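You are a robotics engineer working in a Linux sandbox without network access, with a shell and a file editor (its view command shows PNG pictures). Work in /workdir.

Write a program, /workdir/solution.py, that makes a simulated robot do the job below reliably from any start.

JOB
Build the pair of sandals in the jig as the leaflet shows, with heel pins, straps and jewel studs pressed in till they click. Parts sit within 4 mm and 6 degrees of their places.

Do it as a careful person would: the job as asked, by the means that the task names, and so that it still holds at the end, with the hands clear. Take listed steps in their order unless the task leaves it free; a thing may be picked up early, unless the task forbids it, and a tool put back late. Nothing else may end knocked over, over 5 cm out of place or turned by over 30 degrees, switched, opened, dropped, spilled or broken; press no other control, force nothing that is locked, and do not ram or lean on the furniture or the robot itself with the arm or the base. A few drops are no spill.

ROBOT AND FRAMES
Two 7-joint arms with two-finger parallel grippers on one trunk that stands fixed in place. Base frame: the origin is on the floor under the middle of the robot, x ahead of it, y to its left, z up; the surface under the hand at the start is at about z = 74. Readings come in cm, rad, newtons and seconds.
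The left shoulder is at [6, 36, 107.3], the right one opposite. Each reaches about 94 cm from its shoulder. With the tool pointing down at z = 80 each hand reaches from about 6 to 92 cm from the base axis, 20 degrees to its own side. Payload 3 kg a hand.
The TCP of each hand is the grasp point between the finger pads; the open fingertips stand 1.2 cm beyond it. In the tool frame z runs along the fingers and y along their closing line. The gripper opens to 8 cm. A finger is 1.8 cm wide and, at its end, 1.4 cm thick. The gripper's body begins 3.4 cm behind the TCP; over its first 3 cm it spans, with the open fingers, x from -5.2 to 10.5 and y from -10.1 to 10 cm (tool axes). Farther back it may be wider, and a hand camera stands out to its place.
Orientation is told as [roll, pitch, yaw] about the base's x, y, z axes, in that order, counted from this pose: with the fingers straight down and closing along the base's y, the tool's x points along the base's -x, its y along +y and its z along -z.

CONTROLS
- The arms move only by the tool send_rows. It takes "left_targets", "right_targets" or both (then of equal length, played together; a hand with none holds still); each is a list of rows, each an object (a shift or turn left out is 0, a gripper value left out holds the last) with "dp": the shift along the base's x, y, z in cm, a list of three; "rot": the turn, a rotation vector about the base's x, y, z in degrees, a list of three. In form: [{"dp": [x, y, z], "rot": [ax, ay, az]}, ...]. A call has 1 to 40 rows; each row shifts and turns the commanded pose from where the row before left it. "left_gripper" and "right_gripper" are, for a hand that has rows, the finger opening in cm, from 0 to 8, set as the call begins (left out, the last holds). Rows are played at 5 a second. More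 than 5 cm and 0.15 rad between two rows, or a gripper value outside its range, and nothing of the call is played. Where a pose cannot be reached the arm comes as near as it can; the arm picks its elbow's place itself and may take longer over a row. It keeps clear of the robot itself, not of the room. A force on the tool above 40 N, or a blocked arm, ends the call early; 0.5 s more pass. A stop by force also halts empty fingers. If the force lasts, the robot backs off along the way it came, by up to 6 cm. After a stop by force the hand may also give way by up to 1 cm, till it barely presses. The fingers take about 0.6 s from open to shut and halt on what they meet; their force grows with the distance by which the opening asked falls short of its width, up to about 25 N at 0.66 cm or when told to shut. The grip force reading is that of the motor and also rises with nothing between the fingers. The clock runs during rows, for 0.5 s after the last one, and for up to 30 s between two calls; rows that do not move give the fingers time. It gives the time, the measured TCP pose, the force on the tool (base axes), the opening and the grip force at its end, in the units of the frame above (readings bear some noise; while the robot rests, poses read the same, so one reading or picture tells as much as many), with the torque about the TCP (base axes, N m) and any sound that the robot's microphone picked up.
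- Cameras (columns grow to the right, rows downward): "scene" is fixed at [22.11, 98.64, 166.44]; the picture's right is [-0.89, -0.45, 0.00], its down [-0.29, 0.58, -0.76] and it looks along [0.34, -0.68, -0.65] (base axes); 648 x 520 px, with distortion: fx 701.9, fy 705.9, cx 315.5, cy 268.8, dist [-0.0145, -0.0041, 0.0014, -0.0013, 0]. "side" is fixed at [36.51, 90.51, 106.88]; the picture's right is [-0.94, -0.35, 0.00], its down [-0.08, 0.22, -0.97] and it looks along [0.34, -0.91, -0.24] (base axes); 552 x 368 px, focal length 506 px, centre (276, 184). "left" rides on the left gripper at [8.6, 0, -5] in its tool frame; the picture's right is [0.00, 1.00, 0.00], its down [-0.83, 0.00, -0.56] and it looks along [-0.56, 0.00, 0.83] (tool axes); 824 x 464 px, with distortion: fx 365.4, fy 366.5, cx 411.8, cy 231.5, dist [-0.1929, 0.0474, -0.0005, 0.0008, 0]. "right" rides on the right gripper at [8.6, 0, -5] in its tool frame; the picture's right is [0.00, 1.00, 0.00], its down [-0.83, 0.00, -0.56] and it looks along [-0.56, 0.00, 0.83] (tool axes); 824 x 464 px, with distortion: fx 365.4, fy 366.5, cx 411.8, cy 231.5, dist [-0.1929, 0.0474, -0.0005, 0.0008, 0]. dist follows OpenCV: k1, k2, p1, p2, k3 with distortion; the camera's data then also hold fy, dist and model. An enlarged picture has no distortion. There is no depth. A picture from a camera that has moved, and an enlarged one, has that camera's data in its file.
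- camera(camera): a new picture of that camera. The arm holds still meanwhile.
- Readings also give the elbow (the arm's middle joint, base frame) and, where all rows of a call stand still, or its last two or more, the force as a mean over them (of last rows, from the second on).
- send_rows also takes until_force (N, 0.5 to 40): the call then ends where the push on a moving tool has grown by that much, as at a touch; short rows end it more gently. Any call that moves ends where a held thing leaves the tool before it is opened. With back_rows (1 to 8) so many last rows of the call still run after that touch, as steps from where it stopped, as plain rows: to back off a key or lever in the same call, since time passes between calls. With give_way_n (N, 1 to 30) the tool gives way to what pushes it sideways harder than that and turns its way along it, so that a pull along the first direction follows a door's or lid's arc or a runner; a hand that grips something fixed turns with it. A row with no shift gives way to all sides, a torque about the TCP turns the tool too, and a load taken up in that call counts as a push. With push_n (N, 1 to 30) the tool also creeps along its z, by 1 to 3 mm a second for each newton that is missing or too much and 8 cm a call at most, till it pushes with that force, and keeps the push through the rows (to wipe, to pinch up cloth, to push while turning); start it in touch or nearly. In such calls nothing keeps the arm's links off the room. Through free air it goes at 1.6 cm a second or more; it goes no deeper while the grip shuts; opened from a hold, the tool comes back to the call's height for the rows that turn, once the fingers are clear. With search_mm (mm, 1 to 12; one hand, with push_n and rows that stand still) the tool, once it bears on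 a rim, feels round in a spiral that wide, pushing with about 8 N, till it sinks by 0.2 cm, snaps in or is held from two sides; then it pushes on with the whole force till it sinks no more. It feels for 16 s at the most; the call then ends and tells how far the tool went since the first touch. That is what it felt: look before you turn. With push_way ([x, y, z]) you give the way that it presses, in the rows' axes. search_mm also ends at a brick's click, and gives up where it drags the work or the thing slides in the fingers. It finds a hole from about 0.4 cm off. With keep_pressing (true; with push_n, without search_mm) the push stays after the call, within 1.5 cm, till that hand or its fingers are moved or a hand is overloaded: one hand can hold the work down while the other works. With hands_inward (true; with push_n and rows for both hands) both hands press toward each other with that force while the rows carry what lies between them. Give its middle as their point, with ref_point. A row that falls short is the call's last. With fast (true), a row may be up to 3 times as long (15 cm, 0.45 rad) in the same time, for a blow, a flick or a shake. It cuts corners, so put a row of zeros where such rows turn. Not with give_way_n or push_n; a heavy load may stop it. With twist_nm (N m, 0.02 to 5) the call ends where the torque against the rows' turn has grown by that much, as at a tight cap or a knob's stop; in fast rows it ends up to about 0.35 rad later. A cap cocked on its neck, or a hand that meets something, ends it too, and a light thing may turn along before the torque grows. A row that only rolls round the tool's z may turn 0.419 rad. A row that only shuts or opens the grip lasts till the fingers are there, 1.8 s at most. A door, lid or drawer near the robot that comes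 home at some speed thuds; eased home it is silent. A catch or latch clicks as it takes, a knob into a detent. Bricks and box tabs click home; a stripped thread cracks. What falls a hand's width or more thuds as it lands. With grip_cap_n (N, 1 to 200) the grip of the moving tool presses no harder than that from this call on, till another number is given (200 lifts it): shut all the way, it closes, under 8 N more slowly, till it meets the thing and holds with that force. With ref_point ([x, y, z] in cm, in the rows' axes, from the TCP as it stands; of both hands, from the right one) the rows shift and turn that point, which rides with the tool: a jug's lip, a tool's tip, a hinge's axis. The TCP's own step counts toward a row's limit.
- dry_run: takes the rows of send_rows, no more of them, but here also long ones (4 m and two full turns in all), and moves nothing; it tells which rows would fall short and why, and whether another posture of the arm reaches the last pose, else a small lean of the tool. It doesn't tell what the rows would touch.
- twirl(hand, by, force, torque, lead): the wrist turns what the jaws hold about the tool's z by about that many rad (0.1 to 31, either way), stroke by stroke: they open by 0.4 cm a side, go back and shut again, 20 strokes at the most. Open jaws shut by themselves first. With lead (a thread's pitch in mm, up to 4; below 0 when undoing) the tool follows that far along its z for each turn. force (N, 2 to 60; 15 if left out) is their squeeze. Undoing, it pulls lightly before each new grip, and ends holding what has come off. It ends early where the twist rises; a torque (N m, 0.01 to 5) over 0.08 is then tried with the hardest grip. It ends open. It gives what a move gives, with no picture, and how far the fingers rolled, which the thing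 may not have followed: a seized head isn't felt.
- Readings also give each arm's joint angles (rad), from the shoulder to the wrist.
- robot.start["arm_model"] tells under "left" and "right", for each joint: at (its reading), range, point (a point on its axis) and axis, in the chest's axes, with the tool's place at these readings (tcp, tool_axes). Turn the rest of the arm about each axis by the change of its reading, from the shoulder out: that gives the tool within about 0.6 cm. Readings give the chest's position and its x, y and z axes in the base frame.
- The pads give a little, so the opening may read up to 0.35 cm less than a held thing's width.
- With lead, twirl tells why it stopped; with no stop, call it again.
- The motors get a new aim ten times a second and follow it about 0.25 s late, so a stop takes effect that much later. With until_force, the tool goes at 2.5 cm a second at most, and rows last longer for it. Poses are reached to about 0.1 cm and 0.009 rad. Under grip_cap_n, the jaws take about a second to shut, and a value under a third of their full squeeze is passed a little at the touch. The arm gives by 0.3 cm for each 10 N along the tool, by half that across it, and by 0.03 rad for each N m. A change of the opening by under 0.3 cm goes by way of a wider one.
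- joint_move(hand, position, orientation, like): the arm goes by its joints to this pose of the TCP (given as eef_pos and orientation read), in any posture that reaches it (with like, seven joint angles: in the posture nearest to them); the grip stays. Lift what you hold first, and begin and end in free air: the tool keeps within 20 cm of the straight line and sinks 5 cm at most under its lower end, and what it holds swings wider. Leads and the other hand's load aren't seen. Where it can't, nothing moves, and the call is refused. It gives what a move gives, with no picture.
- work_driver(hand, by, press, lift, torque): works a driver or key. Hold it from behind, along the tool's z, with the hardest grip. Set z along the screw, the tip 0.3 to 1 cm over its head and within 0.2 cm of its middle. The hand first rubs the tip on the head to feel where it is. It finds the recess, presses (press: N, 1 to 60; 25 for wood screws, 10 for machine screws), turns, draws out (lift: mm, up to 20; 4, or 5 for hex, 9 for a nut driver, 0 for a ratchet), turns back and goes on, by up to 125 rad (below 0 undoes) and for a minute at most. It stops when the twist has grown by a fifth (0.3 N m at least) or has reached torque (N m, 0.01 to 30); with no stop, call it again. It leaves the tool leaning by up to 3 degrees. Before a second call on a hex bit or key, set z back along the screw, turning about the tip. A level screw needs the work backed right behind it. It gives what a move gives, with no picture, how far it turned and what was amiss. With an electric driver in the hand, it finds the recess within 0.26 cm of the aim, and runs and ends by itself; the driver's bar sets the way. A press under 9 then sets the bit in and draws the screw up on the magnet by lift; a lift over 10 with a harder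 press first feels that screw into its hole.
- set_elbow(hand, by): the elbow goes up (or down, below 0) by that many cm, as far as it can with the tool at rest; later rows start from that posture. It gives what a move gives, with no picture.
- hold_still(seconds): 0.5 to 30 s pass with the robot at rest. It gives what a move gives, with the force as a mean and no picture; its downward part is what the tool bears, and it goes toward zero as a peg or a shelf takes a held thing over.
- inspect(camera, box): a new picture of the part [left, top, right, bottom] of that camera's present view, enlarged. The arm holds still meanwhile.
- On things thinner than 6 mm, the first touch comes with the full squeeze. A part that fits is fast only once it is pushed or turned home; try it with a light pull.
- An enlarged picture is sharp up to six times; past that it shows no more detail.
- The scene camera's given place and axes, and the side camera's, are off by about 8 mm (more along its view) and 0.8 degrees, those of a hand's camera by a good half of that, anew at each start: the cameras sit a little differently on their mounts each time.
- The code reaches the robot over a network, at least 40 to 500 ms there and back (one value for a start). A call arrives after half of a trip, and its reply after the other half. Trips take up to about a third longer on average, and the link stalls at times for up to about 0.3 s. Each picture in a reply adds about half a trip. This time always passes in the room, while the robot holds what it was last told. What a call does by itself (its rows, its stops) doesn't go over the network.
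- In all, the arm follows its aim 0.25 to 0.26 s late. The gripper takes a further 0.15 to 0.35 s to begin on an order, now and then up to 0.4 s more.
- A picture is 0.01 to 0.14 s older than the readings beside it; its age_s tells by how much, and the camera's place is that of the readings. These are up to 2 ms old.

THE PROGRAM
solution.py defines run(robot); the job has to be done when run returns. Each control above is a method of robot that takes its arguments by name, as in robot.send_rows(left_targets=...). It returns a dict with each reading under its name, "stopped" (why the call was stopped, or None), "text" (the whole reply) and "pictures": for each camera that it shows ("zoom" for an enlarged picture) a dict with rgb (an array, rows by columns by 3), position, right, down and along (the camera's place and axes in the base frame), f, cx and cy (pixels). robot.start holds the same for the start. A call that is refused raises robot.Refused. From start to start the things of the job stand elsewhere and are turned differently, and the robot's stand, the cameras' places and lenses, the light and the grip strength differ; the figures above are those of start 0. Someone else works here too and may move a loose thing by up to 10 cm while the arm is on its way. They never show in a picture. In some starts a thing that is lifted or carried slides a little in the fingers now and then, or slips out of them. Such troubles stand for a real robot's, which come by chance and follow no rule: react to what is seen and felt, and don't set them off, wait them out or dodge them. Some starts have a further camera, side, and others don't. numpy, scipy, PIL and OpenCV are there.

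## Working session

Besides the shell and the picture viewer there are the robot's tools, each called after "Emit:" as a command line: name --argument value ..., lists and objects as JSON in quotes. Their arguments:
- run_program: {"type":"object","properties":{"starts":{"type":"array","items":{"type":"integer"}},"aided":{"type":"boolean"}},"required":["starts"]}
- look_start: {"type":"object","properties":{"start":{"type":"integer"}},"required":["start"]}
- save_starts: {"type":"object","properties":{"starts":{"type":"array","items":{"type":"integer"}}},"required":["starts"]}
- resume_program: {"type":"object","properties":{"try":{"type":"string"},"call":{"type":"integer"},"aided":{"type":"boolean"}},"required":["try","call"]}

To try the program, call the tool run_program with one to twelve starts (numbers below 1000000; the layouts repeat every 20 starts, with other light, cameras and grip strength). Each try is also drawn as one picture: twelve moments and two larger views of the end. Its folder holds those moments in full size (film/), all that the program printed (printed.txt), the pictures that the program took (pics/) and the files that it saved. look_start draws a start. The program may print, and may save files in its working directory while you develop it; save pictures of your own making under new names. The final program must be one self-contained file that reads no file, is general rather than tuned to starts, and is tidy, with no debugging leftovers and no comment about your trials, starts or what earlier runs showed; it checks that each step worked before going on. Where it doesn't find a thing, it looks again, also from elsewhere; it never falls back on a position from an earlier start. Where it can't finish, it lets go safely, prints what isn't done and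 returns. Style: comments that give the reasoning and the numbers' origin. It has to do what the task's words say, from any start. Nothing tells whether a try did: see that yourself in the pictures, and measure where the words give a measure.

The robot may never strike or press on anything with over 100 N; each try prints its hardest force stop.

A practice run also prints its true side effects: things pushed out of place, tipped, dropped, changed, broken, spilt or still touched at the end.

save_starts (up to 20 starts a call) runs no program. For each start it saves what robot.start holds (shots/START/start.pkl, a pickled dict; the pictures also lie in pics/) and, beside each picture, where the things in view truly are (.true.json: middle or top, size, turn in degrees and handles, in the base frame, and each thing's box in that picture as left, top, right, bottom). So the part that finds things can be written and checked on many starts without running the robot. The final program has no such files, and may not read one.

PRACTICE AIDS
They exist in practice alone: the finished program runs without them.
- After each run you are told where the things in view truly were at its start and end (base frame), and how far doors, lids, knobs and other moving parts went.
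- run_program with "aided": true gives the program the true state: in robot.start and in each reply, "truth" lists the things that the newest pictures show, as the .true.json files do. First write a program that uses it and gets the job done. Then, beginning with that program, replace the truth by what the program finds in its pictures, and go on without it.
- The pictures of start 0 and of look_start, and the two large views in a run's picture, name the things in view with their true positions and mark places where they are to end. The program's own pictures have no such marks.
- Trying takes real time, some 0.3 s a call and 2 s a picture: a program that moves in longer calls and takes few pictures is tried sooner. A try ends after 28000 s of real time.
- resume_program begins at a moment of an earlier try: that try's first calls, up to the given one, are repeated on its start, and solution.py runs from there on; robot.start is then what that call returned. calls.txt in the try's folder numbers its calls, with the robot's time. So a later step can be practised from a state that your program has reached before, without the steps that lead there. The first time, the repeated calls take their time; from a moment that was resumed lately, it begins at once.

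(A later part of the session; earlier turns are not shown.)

```bash
cd /workdir; ls; wc -l src/*.py; cat src/e_arm.py
```

```text
devcfg.json
pics
runs
safe_solution.py
shots
solution.py
src
src_bak1
src_bak2
src_bak3
src_bak4_drag
src_bak5
src_bak6
start0
tools
view
   199 src/a_base.py
   173 src/b_models.py
   340 src/c_vision.py
   426 src/d_search.py
   376 src/e_arm.py
   403 src/f_plan.py
   211 src/g_cell.py
   296 src/h_work.py
   248 src/i_job.py
  2672 total


# ---------------------------------------------------------------- the hand's bulk

# Gripper body, the box on its back, the camera with its stalk, and the wrist.
BODY = [box(-2.1, 2.1, -10.2, 10.2, -10, -3.4), box(-5.2, -2.1, -1.7, 1.7, -8, -4.4),
        box(6.8, 10.6, -1.5, 1.5, -7.5, -3.2), box(2.1, 8, -1.5, 1.5, -11, -7), lathe(0, 0, [(5, -21), (5, -10)], 8)]
# The same as a few balls (x, y, z, radius), to keep the two hands apart. The last holds the wrist's links.
BALLS = np.array([[0, 0, -1, 4], [0, 6, -5, 6], [0, -6, -5, 6], [8.6, 0, -6, 4], [0, 0, -13, 7], [0, 0, -22, 13]])


def skin_of(solids, spacing):
    shape = Shape(solids, step=spacing)
    points = np.vstack([shape.hull, shape.edge, scatter(shape.triangles, 0.8 * spacing)[0]])
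    return points[np.unique(np.floor(points / spacing * 1.5), axis=0, return_index=True)[1]]


PAD, BACKING, SHAFT = finger_solids(0)[:3]
PAD_POINTS = skin_of([np.concatenate([PAD[:, :2], BACKING[:, 2:]], axis=1)], 0.33)
SHAFT_POINTS, BODY_POINTS, BODY_DETAIL = skin_of([SHAFT], 0.55), skin_of(BODY, 1.6), skin_of(BODY[:4], 0.6)


def placed(poses, points):
    """These points, given in each of many poses' own frames, in the outer frame."""
    return points @ poses[:, :3, :3].transpose(0, 2, 1) + poses[:, None, :3, 3]


def room_under(ground, tools, points, wider):
    """For each pose, the least height of these points of the tool over things that are taken as so much wider."""
    spots = (placed(np.float32(some), np.float32(points)) for some in np.array_split(tools, 1 + len(tools) // 200))
    return np.concatenate([(s[..., 2] - ground.at(s, wider)).min(axis=1) for s in spots])


def finger_room(ground, tools, openings, margin=0.0):
    """The pads may come within 0.04 cm of what is under them; the coarser points of the shafts need more room."""
    room = np.full(len(tools), np.inf)
    for side in (1, -1):
        moved = tools.copy()
        moved[:, :3, 3] += side * np.broadcast_to(openings, len(tools))[:, None] / 2 * tools[:, :3, 1]
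        for points, above in ((PAD_POINTS, 0.04), (SHAFT_POINTS, 0.1 + margin / 2)):
            room = np.minimum(room, room_under(ground, moved, points * [1, side, 1], 0.1 + margin) - above)
    return room


def headroom(ground, tools, openings, margin=0.0):
    """By how much each pose keeps the hand above the ground, with things taken as wider by a margin.

    The body's coarse points need much room. Where that alone rules a pose out, finer points decide.
    """
    fingers = finger_room(ground, tools, openings, margin)
    body = room_under(ground, tools, BODY_POINTS, 0.6 + margin) - 0.4 - margin
    close = np.nonzero((body < 0) & (fingers > -0.5))[0]
    close = close[room_under(ground, tools[close], BODY_POINTS, 0.1 + margin) > 0.25 + margin]
    body[close] = room_under(ground, tools[close], BODY_DETAIL, 0.25 + margin) - 0.25 - margin
    return np.minimum(fingers, body)


def hands_gap(tools, other):
    """The gap between a hand in each of these poses and the other hand."""
    distances = np.linalg.norm(placed(tools, BALLS[:, :3])[:, :, None] - apply(other, BALLS[:, :3]), axis=-1)
    return (distances - BALLS[:, 3:] - BALLS[:, 3]).min(axis=(1, 2))


def divided(start, path, shift, degrees):
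    """The poses along a path, at most so many cm and degrees apart."""
    poses = []
    for a, b in zip([start] + path, path):
        count = max(np.linalg.norm(b[:3, 3] - a[:3, 3]) / shift, np.degrees(np.linalg.norm(turn_between(a, b))) / degrees)
        poses += [blend(a, b, (i + 1) / np.ceil(count)) for i in range(int(np.ceil(count))) if count > 1e-4]
    return poses


def viewpoint(target, distance, heading, slant):
    """The tool's pose that has its camera look at a point, toward a heading and so far off the vertical.

    The point is kept 10 degrees above the picture's middle, well away from the fingers.
    """
    rotation = turn(Z, heading) @ turn(Y, 24 - slant) @ TOOL_DOWN
    sight = turn(Z, heading) @ turn(Y, -slant) @ -Z
    return pose(target - distance * sight - rotation @ CAMERA[:3, 3], rotation)


# ---------------------------------------------------------------- the arms

class Trouble(Exception):
    """A step didn't go as it should."""


class Dropped(Trouble):
    def __init__(self, arm):
        super().__init__(f"the {arm.load.part.name} slipped out of the {arm.hand} hand")
        self.arm = arm


# What a hand holds: the part, its pose in the tool's frame, and the width between the pads.
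Load = collections.namedtuple("Load", "part at width")
# cm that a hand on its way keeps from things beside it. It cuts corners, so with less room it goes more slowly.
MARGINS = (1.2, 0.5, 0)
TOUCH = 5       # N; well over the force reading's noise of about 1 N, and too little to do harm


class Link:
    """The robot, its latest readings, and the count of the clicks that it has heard."""

    def __init__(self, robot):
        self.robot, self.readings, self.clicks, self.arms = robot, robot.start, 0, []

    def play(self, rows, rest=1, **options):
        """Plays each hand's rows together, then some still ones, as the arms follow 0.25 s late."""
        count = max(len(own) for own in rows.values()) + rest
        for first in range(0, count, 40):
            padded = {hand + "_targets": (own + [{}] * (count - len(own)))[first:first + 40] for hand, own in rows.items()}
            self.readings = self.robot.send_rows(**padded, **options)
            self.clicks += sum(str(self.readings.get("heard")).count(word) for word in ("snap", "click"))
            for arm in self.arms:
                gone = f"({arm.hand} hand): the held thing left" in str(self.readings["stopped"])
                if arm.load and (gone or arm.read("opening") < min(0.12, arm.load.width - 0.4)):
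                    raise Dropped(arm)
            if self.readings["stopped"]:
                break
        return self.readings["stopped"]


class Arm:
    """One arm with its hand and camera. Poses are told in the bench's frame."""

    def __init__(self, link, hand, base):
        start = link.robot.start
        self.link, self.hand, self.base = link, hand, base
        link.arms.append(self)
        self.camera = CAMERA        # the camera's pose in the tool's frame, as the pictures tell it
        self.mount, self.cast = np.eye(4), np.zeros(3)      # how the real camera differs from that, and in colour
        self.lens = {key: start["pictures"][hand][key] for key in ("f", "fy", "cx", "cy", "dist")}
        self.size = np.array(start["pictures"][hand]["rgb"].shape[1::-1])
        self.eye = View(start["pictures"][hand])
        self.shots = [(self.reading(), self.eye.told)]      # the tool's reading and the camera's told pose at each picture
        self.load = None
        model, chest = start["arm_model"][hand], pose(start["chest position"], np.transpose(start["chest axes"]))
        self.home, self.limits = np.array(model["at"]), np.array(model["range"]).T
        self.limits[0, 3] = max(self.limits[0, 3], 0.5)       # the elbow is straight at about 0.47 rad
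        self.pivots, self.axes = apply(chest, model["point"]), unit(model["axis"]) @ chest[:3, :3].T
        self.end = chest @ pose(model["tcp"], np.transpose(model["tool_axes"]))

    def read(self, name):
        return np.array(self.link.readings[f"{self.hand}_{name}"])

    def reading(self):
        return pose(self.read("eef_pos"), Rotation.from_euler("xyz", self.read("orientation")).as_matrix() @ TOOL_DOWN)

    def place_camera(self):
        """Finds the camera's told place on this hand: what turns with the hand of the gap between pictures and readings.

        The rest of the gap is a bias of the readings. The small weights settle the share along the upright axis.
        """
        readings, told = np.array(self.shots).swapaxes(0, 1)
        gaps = (told @ inverse(CAMERA) - readings)[:, :3, 3].ravel()
        slopes = np.vstack([np.c_[reading[:3, :3], np.eye(3)] for reading in readings])
        shift = np.linalg.solve(slopes.T @ slopes + np.diag(np.repeat([0.01, 0.1], 3)), slopes.T @ gaps)[:3]
        self.camera = shifted(CAMERA, shift)

    def tool(self):
        """The tool's pose as a picture would tell it, since all measuring rests on pictures.

        The readings bear a small bias and some noise; a picture taken since the last move takes out both.
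        """
        reading, back = self.reading(), inverse(self.camera)
        shots = self.shots[-1:] if np.allclose(reading, self.shots[-1][0]) else self.shots[-15:]
        bias = np.median([twist_between(then, told @ back, then[:3, 3]) for then, told in shots], axis=0)
        return inverse(self.base) @ twisted(reading, bias, reading[:3, 3])

    def fingers(self):
        return apply(self.tool(), mesh(finger_solids(self.read("opening"))))

    def triangles(self):
        return np.concatenate([self.fingers(), apply(self.tool(), mesh(BODY))])

    def look(self, points=None, margin=1.0):
        """A picture, enlarged round these points if there are any."""
        if points is None:
            picture = self.link.robot.camera(camera=self.hand)["pictures"][self.hand]
        else:
            picture = self.link.robot.inspect(camera=self.hand, box=self.frame(points, margin))["pictures"]["zoom"]
        view = View(picture, self.hand, self.mount, self.cast)
        self.shots.append((self.reading(), view.told))
        view.pose = inverse(self.base) @ view.pose
        view.screens = view.local(self.fingers())
        return view

    def would_see(self, tool, points, blockers):
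        """The share of these points that the camera would see from a pose of the tool."""
        self.eye.pose = tool @ CAMERA
        return 1 - self.eye.hides(points, blockers).mean()

    def frame(self, points, margin):
        """The box in the camera's own picture that holds these points; it is no smaller than stays sharp."""
        local = apply(inverse(self.tool() @ self.camera @ self.mount), points)
        flat = np.clip(local[:, :2] / np.maximum(local[:, 2:], 1), -1.2, 1.2)
        square, (k1, k2, *_) = (flat ** 2).sum(axis=1, keepdims=True), self.lens["dist"]
        pixels = flat * (1 + k1 * square + k2 * square ** 2) * self.lens["f"] + [self.lens["cx"], self.lens["cy"]]
        half = np.ptp(pixels, axis=0) / 2 + margin * self.lens["f"] / max(np.median(local[:, 2]), 5)
        half = self.size * np.clip((half / self.size).max(), 1 / 12, 1 / 2)
        middle = np.clip((pixels.min(axis=0) + pixels.max(axis=0)) / 2, half, self.size - half)
        return [int(value) for value in np.r_[middle - half, middle + half]]

    def forward(self, joints):
        """For rows of joint angles: the tool's poses, and the joints' points and axes, in the base frame."""
        rotation, shift = np.tile(np.eye(3), (len(joints), 1, 1)), np.zeros((len(joints), 3))
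        pivots, axes = [], []
        for pivot, axis, change in zip(self.pivots, self.axes, (joints - self.home).T):
            pivots.append(rotation @ pivot + shift)
            axes.append(rotation @ axis)
            rotation = rotation @ Rotation.from_rotvec(np.outer(change, axis)).as_matrix()
            shift = pivots[-1] - rotation @ pivot
        tools = np.tile(np.eye(4), (len(joints), 1, 1))
        tools[:, :3, :3], tools[:, :3, 3] = rotation @ self.end[:3, :3], rotation @ self.end[:3, 3] + shift
        return tools, np.stack(pivots, axis=1), np.stack(axes, axis=1)

    def reach_left(self, tools):
        """The cm that the stretched arm, 71.9 to the wrist, has to spare. The wrist is 20.7 cm behind the TCP and 8.8 aside."""
        goals = self.base @ tools
        span = goals[:, :3, 3] - 20.7 * goals[:, :3, 2] - self.pivots[0]
        return 71.9 - np.hypot(dots(span, goals[:, :3, 2]), np.linalg.norm(np.cross(span, goals[:, :3, 2]), axis=1) - 8.8)

    def may_reach(self, tools):
        return self.reach_left(tools) > 0.3

    def postures(self, tools):
        """Joint angles for many poses (damped least squares from the start's posture), and which are reached."""
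        goals, (low, high) = self.base @ tools, self.limits
        joints = np.tile(self.home, (len(goals), 1))
        stiffness = np.array([1, 1, 0.5, 1, 0.7, 1, 3])     # the last joint is to do the turning about the tool
        for step in range(16):
            reached, pivots, axes = self.forward(joints)
            errors = np.c_[(goals - reached)[:, :3, 3] / 30,
                           Rotation.from_matrix(goals[:, :3, :3] @ reached[:, :3, :3].transpose(0, 2, 1)).as_rotvec()]
            slopes = np.concatenate([np.cross(axes, reached[:, None, :3, 3] - pivots) / 30, axes], axis=2) * stiffness[:, None]
            normal = slopes.transpose(0, 2, 1) @ slopes + np.eye(6) * (0.1 if step < 5 else 0.002)
            change = (slopes @ np.linalg.solve(normal, errors[..., None]))[..., 0] * stiffness
            change[:, :6] *= np.minimum(1, 0.5 / np.maximum(np.abs(change[:, :6]).max(axis=1, keepdims=True), 1e-9))
            joints = joints + change
            joints[:, :6] = np.clip(joints[:, :6], low[:6], high[:6])
        middle = (low[6] + high[6]) / 2
        joints[:, 6] = (joints[:, 6] - middle + np.pi) % (2 * np.pi) + middle - np.pi
        return joints, np.abs(errors).max(axis=1) < 0.005

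    def wrist_room(self, joints, ground):
        """By how much the wrist and the forearm clear the ground; they come low behind a leaning hand.

        They are taken as balls of 5.7 cm: three along the wrist's axis, where the forearm bulges out, and two further up.
        """
        _, pivots, axes = self.forward(joints)
        wrist, across, up = pivots[:, 5], axes[:, 5], unit(pivots[:, 3] - pivots[:, 5])
        balls = apply(inverse(self.base), np.stack([wrist + a * across + b * up for a, b in (
            (-1, 0), (3, 0), (7, 0), (6, 10), (2, 20))], axis=1))
        return (balls[..., 2] - np.maximum(ground.at(balls, 3.5) + 5.7, ground.at(balls, 6) + 4)).min(axis=1)

    def solve(self, tools, ground):
        """Joint angles for many poses, and each one's strain.

        The strain grows as a joint nears its limit, the arm gets straight or the hand crosses to the other side.
        It is infinite where the pose is out of reach, or the wrist would come within 0.7 cm of something.
        """
        joints, reached = np.tile(self.home, (len(tools), 1)), self.may_reach(tools)
        if reached.any():
            joints[reached], reached[reached.copy()] = self.postures(tools[reached])
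        spare = np.minimum(joints - self.limits[0], self.limits[1] - joints)
        strain = 8 * (np.maximum(0.5 - spare, 0) ** 2).sum(axis=1) + 0.3 * joints[:, 4] ** 2
        strain += (np.maximum(-SIDE[self.hand] * (self.base @ tools)[:, 1, 3], 0) / 25) ** 2
        room = self.wrist_room(joints, ground)
        strain += 0.12 * np.maximum(4 - room, 0) ** 2 + 0.16 * np.maximum(4 - self.reach_left(tools), 0) ** 2
        return joints, np.where(reached & (spare.min(axis=1) > 0.08) & (room > 0.7), strain, np.inf)

    def rows(self, poses):
        """Rows that lead from the present pose through these."""
        turned = self.base[:3, :3]
        return [{"dp": (turned @ (b - a)[:3, 3]).tolist(), "rot": np.degrees(turned @ turn_between(a, b)).tolist()}
                for a, b in zip([self.tool()] + poses, poses)]

    def can_follow(self, path):
        return "every row is in reach" in self.link.robot.dry_run(**{self.hand + "_targets": self.rows(path)})["text"]

    def follow(self, path, shift=4.5, opening=None, **options):
        """Moves along a path, so many cm a row; tells why it was stopped, if it was.

        It isn't sent beyond its reach, where the elbow would snap through to the wrong side.
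        """
        here = self.tool()
        poses = divided(here, path, shift, 8)
        if self.reach_left(np.array([here] + poses)).min() < min(0.1, self.reach_left(here[None])[0] - 0.05):
            raise Trouble(f"the {self.hand} arm is too short")
        if opening is not None:
            options[self.hand + "_gripper"] = float(np.clip(opening, 0, 8))
        stopped = self.link.play({self.hand: self.rows(poses)}, **options)
        late = "left the tool" in str(stopped)        # a loss that has been dealt with may be told one call late
        return self.follow(path, shift, **options) if late else stopped

    def feel(self, goal, force):
        """Goes straight to a pose or to a touch. It slows down toward the end, where a touch is likeliest."""
        here = self.tool()
        length = np.linalg.norm((goal - here)[:3, 3])
        path = [blend(goal, here, left / length) for left in (0.9, 0.65, 0.45, 0.3, 0.15) if left < length - 0.1]
        return self.follow(path + [goal], 0.4, until_force=force)

    def move(self, path, shift=4.5, opening=None, **options):
        """Follows a path through free air, where the hand has to arrive. After a push it falls short at first."""
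        stopped = self.follow(path, shift, opening, **options)
        if not stopped and 0.4 < self.misses(path[-1]) < 2.5:
            stopped = self.follow(path[-1:], 1)
        if stopped or self.misses(path[-1]) > 0.6:
            raise Trouble(f"the {self.hand} hand didn't arrive ({stopped or 'out of reach'})")
        if self.touches():
            raise Trouble(f"the {self.hand} hand touches something")

    def touches(self):
        return np.linalg.norm(self.read("wrist_force")) > TOUCH

    def misses(self, goal):
        """How far the hand is from a pose; a turn counts by its effect 8 cm away."""
        here = self.tool()
        return max(np.linalg.norm((goal - here)[:3, 3]), 8 * np.linalg.norm(turn_between(here, goal)))

    def settle(self, goal):
        """Takes out what a move leaves of an error, up to 0.1 cm and 0.009 rad. The joints stick over less."""
        for _ in range(3):
            here = self.tool()
            off = np.linalg.norm((goal - here)[:3, 3]) > 0.07 or np.linalg.norm(turn_between(here, goal)) > 0.009
            if off and not self.touches():
                self.follow([goal])

    def wound_up(self):
        """With the upper arm upright, joints 1 and 3 share an axis and drift apart, till one of them is at its end."""
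        return np.abs(self.read("joint angles")[[0, 2]]).max() > 1.2

    def overstretched(self):
        """Once the elbow is past straight, rows can't bring the hand back toward the shoulder."""
        return self.read("joint angles")[3] < self.limits[0, 3] - 0.05

    def unwind(self, goal):
        """Goes to a pose by the joints, into the usual posture with the elbow up. The hand swings about on the way."""
        like, reading = self.postures(goal[None])[0][0], self.base @ goal
        turns = Rotation.from_matrix(reading[:3, :3] @ TOOL_DOWN).as_euler("xyz")
        self.link.readings = self.link.robot.joint_move(hand=self.hand, position=reading[:3, 3].tolist(),
                                                        orientation=turns.tolist(), like=like.tolist())

    def route(self, goal, ground, other=None, start=None, margin=MARGINS[0]):
        """The lowest way to a pose that keeps a margin: up, across and down, and round the leaflet or the other hand.

        The hand turns as it would if the joints moved evenly, so that none of them runs into its limit.
        """
        here = self.tool() if start is None else start
        joints = self.postures(np.array([here, goal]))[0]
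        turns = [here] + [inverse(self.base) @ t for t in self.forward(np.linspace(*joints, 4)[1:3])[0]] + [goal]
        if np.abs(joints[1] - joints[0])[4:].max() < 1.5:
            turns = [here, goal]
        for height, limit in itertools.product((0, 8, 11, 14, 18, 22, 27), (99, 22)):
            lifted = [shifted(end, Z * max(height - end[2, 3], 0)) for end in (here, goal)]
            ends = [end[:3, 3] - X * max(end[0, 3] - limit, 0) for end in lifted]
            across = [pose(p, t[:3, :3]) for p, t in zip(np.linspace(*ends, len(turns)), turns)]
            poses = np.array([lifted[0]] + divided(lifted[0], across + lifted[1:], 1.5, 6))
            room = min(headroom(ground, poses, opening, margin).min() for opening in (2, 8))
            if self.load:
                points = placed(poses, apply(self.load.at, self.load.part.shape.points[::3]))
                room = min(room, (points[..., 2] - ground.at(points, 1 + 1.25 * margin)).min())
            reached = self.reach_left(poses).min() > min(0.3, *self.reach_left(np.array([here, goal]))) - 0.04
            if room > 1.2 and reached and (other is None or hands_gap(np.r_[poses, [goal]], other).min() > 1.5):
                if self.wrist_room(self.postures(poses[::2])[0], ground).min() > 0.6 + 0.75 * margin:
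                    return [lifted[0]] + across + [lifted[1], goal]
        return None

    def any_route(self, goal, ground, other=None, start=None):
        """A route with the widest margin that there is room for, and the cm a row at which it may be followed."""
        for margin in MARGINS:
            path = self.route(goal, ground, other, start, margin)
            if path:
                return path, 1.5 + 2.5 * margin
        return None, 0
```

```bash
cd /workdir; cat src/g_cell.py
```

```text
# ---------------------------------------------------------------- getting about and looking

# Where the left camera looks for an overview (x, y, heading, slant); the right one mirrors it. Every spot
# that a hand can reach is seen from the front and from a side, with about 13 pixels to a cm.
SURVEY = np.array([(-3, 14, 0, 15), (-3, 38, 0, 15), (15, 38, 0, 18), (12, 14, 0, 18), (24, 14, 0, 25), (33, 31, 0, 33),
                   (30, 27, -70, 30), (10, 4, -90, 30), (6, 32, -90, 24), (6, 36, 90, 24), (32, 33, 60, 30)])
AREA = np.array([(TABLE_EDGE, -48), (47, 48)])
TABLE = 74      # its height in the base frame, as the robot's data give it


class Cell:
    """The two arms at the bench: how they get about, and how they find the parts."""

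    def __init__(self, robot):
        pictures = robot.start["pictures"]
        base = find_bench([View(pictures[name]) for name in ("left", "right", "scene")], TABLE)
        self.link, self.bench = Link(robot), Bench()
        self.arms = [Arm(self.link, hand, base) for hand in HANDS]
        self.surveys, self.calibrated = 0, False
        self.mishaps = Trouble, robot.Refused, ValueError       # the last where a picture shows too little to fit
        self.lost = []      # spots near which a part has gone missing

    def other(self, arm):
        return self.arms[arm is self.arms[0]]

    def resting(self, *without):
        return self.bench.others(*without, *(arm.load.part for arm in self.arms if arm.load))

    def loose(self):
        return [part for part in self.resting() if not part.fitted]

    def ground(self, *without):
        return self.bench.bare.bearing(self.resting(*without))

    def go(self, arm, goal, opening=None):
        """Takes a hand to a pose; the other one makes room first if it is idle and in the way."""
        other, ground = self.other(arm), self.ground()
        if not other.load and other.misses(self.parking(other)) > 1:
            path = SIDE[arm.hand] * (goal[1, 3] - other.tool()[1, 3]) > 0 and arm.route(goal, ground, other.tool())
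            if not path or not arm.can_follow(path):
                self.park(other)
        path, shift = arm.any_route(goal, ground, other.tool())
        if path and not other.load and not arm.can_follow(path):
            self.park(other)
            self.turn_aside(arm, goal)
            path, shift = arm.any_route(goal, ground, other.tool())
        if not path:
            raise Trouble(f"there is no clear way for the {arm.hand} hand")
        arm.move(path, shift, opening)

    def turn_aside(self, arm, goal):
        """Where rows would wind a joint up to its end, the hand takes on a goal's turn high over the bare table."""
        spot = (-8, 25 * SIDE[arm.hand], 24)
        path, shift = arm.any_route(pose(spot, arm.tool()[:3, :3]), self.ground())
        if path and arm.can_follow(path):
            arm.move(path, shift)
            arm.unwind(pose(spot, goal[:3, :3]))

    def parking(self, arm):
        """Out to the side, before the shoulder and 27 cm above the table."""
        return pose(apply(inverse(arm.base), (42, 57 * SIDE[arm.hand], 101)), TOOL_DOWN)

    def park(self, arm):
        goal = self.parking(arm)
        if arm.misses(goal) > 1:
            path, shift = arm.any_route(goal, self.ground())
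            arm.move(path or [shifted(arm.tool(), 10 * Z - 10 * X), goal], shift or 2)
        if arm.wound_up():
            arm.unwind(goal)

    def rise(self, arm, back=0.0):
        """Takes an empty hand back along its fingers, then up till they can open or shut freely."""
        away, ground = arm.tool() @ pose(-back * Z), self.ground()
        room = min(headroom(ground, away[None], opening, 0.3)[0] for opening in (0, 3, 6, 8))
        if back or room < 1:
            arm.move([away, shifted(away, Z * np.clip(1.5 - room, 1.5, 12))], 1.2)

    def survey(self):
        """Both hands take pictures of the whole bench at once; each survey does so from other stops."""
        views, ground = [], self.ground()
        for arm in self.arms * (self.surveys > 0):
            self.park(arm)
        for x, y, heading, slant in SURVEY + np.array([(0, 0, 0, 0), (-4, 4, 25, 5), (3, 2, -25, -4)])[self.surveys % 3]:
            rows = {}
            for arm in self.arms:
                goal = viewpoint(np.array([x, y * SIDE[arm.hand], 0]), 28.5, heading * SIDE[arm.hand], slant)
                path = np.isfinite(arm.solve(goal[None], ground)[1][0]) and arm.route(goal, ground)
                if path:
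                    rows[arm.hand] = arm.rows(divided(arm.tool(), path, 4.5, 8))
            if rows:
                self.link.play(rows, rest=2, **{hand + "_gripper": 8 for hand in rows})
                views += [arm.look() for arm in self.arms if arm.hand in rows]
        self.surveys += 1
        return views

    def calibrate(self, views):
        """Ties each arm's readings and camera to the bench; each arm has its own small errors.

        The fit finds the bench from about 1 cm off, so it is begun at several places. Where it is right it scores about 0.7.
        """
        for view in views:
            view.pose = view.told
        rough, scores = find_bench(views, TABLE), []
        for arm in self.arms:
            own = [view for view in views if view.hand == arm.hand]
            arm.cast = np.median([view.off_colour() + view.cast for view in own], axis=0)
            for view in own:
                view.cast = arm.cast
            arm.place_camera()
            tries = [calibrate(own, arm.camera, shifted(rough, by), pose()) for by in (0, X, -X, Y, -Y)]
            base, mount, score = calibrate(own, arm.camera, *max(tries, key=lambda found: found[2])[:2])
            arm.base, arm.mount = (base, mount) if score > 0.5 else (rough, pose())
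            scores.append(score)
            for view in own:
                view.pose = inverse(arm.base) @ view.pose
        if min(scores) <= 0.5:
            raise Trouble("the jig and the racks aren't where they seemed to be")
        self.bench.find_leaflet(views)
        self.calibrated = True

    def take_vantage(self, arm, points, blockers, eyes, distances, slants, axes=(1, 1, 1)):
        """Takes a camera to where it sees most of some points, and crosswise, in these axes, to how other eyes do."""
        target, other, ground = (points.min(axis=0) + points.max(axis=0)) / 2, self.other(arm), self.ground()
        points = points[::max(1, len(points) // 60)]
        spots = np.array(list(itertools.product(distances, range(-140, 141, 20), slants)))
        tools = np.array([viewpoint(target, *spot) for spot in spots])
        joints, strain = arm.solve(tools, ground)
        free = (headroom(ground, tools, 8, 1.5) > 1.5) & (strain < 1.5) & ((hands_gap(tools, other.tool()) > 2.5) | (not other.load))
        if free.any():
            cost = 0.2 * strain + 0.06 * np.abs(joints - arm.read("joint angles")).max(axis=1) + 0.3 * spots[:, 0] / distances[0]
            tools, cost, blockers = tools[free], cost[free], np.concatenate(blockers)
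            seen = np.array([arm.would_see(tool, points, blockers) for tool in tools])
            sights, fresh = unit((target - (tools @ CAMERA)[:, :3, 3]) * axes), 0.87        # the sine of 60 degrees
            for eye in eyes:
                fresh = np.minimum(fresh, np.linalg.norm(np.cross(sights, unit((target - eye) * axes)), axis=1))
            for tool in tools[np.argsort(cost - seen / max(seen.max(), 0.01) * fresh)[:12]]:
                path = arm.route(tool, ground, other.tool() if other.load else None)
                if path and (not other.load or arm.can_follow(path)):
                    return self.go(arm, tool, 8)
        raise Trouble(f"the {arm.hand} camera can't get a view")

    def look_round(self, points, count, margin, without=(), views=()):
        """Adds enlarged pictures of some points from so many new sides."""
        middle, views = points.mean(axis=0), list(views)
        arm = min(self.arms, key=lambda a: np.linalg.norm(a.tool()[:2, 3] - middle[:2]) - 2 * SIDE[a.hand] * apply(a.base, middle)[1])
        distance = max(17, 1.7 * np.linalg.norm(points - middle, axis=1).max())
        for _ in range(count):
            self.take_vantage(arm, points + 0.1 * Z, self.bench.blockers(self.resting(*without), middle),
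                              [view.pose[:3, 3] for view in views], (distance, distance + 8), (15, 30, 45))
            views.append(arm.look(points, margin))
        return views

    def examine(self, part):
        """Reads a part anew from close by. If it isn't there, it counts as missing."""
        views = self.look_round(part.points(), 2, 2.5, [part])
        reading = self.bench.read_again(part, views, thorough=True)
        if reading.score < CLEAR:
            views = self.look_round(part.points(), 1, 3.5, [part], views)
            reading = self.bench.read_again(part, views, thorough=True)
        part.examined = True
        if reading.score > SEEN:
            part.adopt(reading)
        elif not part.fitted:
            self.bench.parts.remove(part)
            self.bench.phantoms.append(part)
            if not self.search_close(views, part.centre()):
                self.lost.append(part.centre())

    def examine_unclear(self):
        for part in self.resting():
            if part.score < CLEAR and not part.examined:
                self.examine(part)

    def search_close(self, views, spot):
        """Searches close pictures for the missing parts, and tells whether they showed any."""
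        count = len(self.bench.parts)
        reach = 5 + max(SHAPES[name].radius for name in self.bench.missing())
        self.bench.search(views, spot[:2] - reach, spot[:2] + reach)
        return len(self.bench.parts) > count

    def take_stock(self, views, low, high):
        """Strikes out the loose parts that these pictures don't bear out, then finds the missing ones.

        Whatever is unclear gets a look from close by.
        """
        for part in self.loose():
            if (low < part.centre()[:2]).all() and (part.centre()[:2] < high).all():
                reading = self.bench.judge(part.name, part.at, views, self.resting(part), self.ground(part))
                if len(reading.views) > 1 and (reading.score < 0.4 or apart(part.shape, part.at, reading.at) > 0.8):
                    self.bench.parts.remove(part)
        doubts, visited = self.bench.search(views, low, high), []
        self.examine_unclear()
        for doubt in doubts:
            fresh = all(np.linalg.norm(doubt.centre() - spot) > 4 for spot in visited)
            if doubt.name in self.bench.missing() and fresh and len(visited) < 4 and doubt.score > 0.15:
                visited.append(doubt.centre())
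                self.search_close(self.look_round(doubt.points(), 3, 3.5), doubt.centre())

    def find_lost(self):
        """Someone may have moved a part by up to 10 cm, and one that falls mostly rolls no farther."""
        while self.lost:
            spot, count = self.lost.pop(), len(self.bench.missing())
            if count:
                around = np.r_[ring(circle(*spot[:2], 12, 12), 0), ring(circle(*spot[:2], 6, 6), 0)]
                around[:, 2] = np.minimum(self.bench.bare.at(around, 0), 6) + 0.5
                reach = 13 + max(SHAPES[name].radius for name in self.bench.missing())
                self.take_stock(self.look_round(around, 4, 3), spot[:2] - reach, spot[:2] + reach)
                if len(self.bench.missing()) >= count and not self.lost:
                    self.take_stock(self.survey(), *AREA)
```

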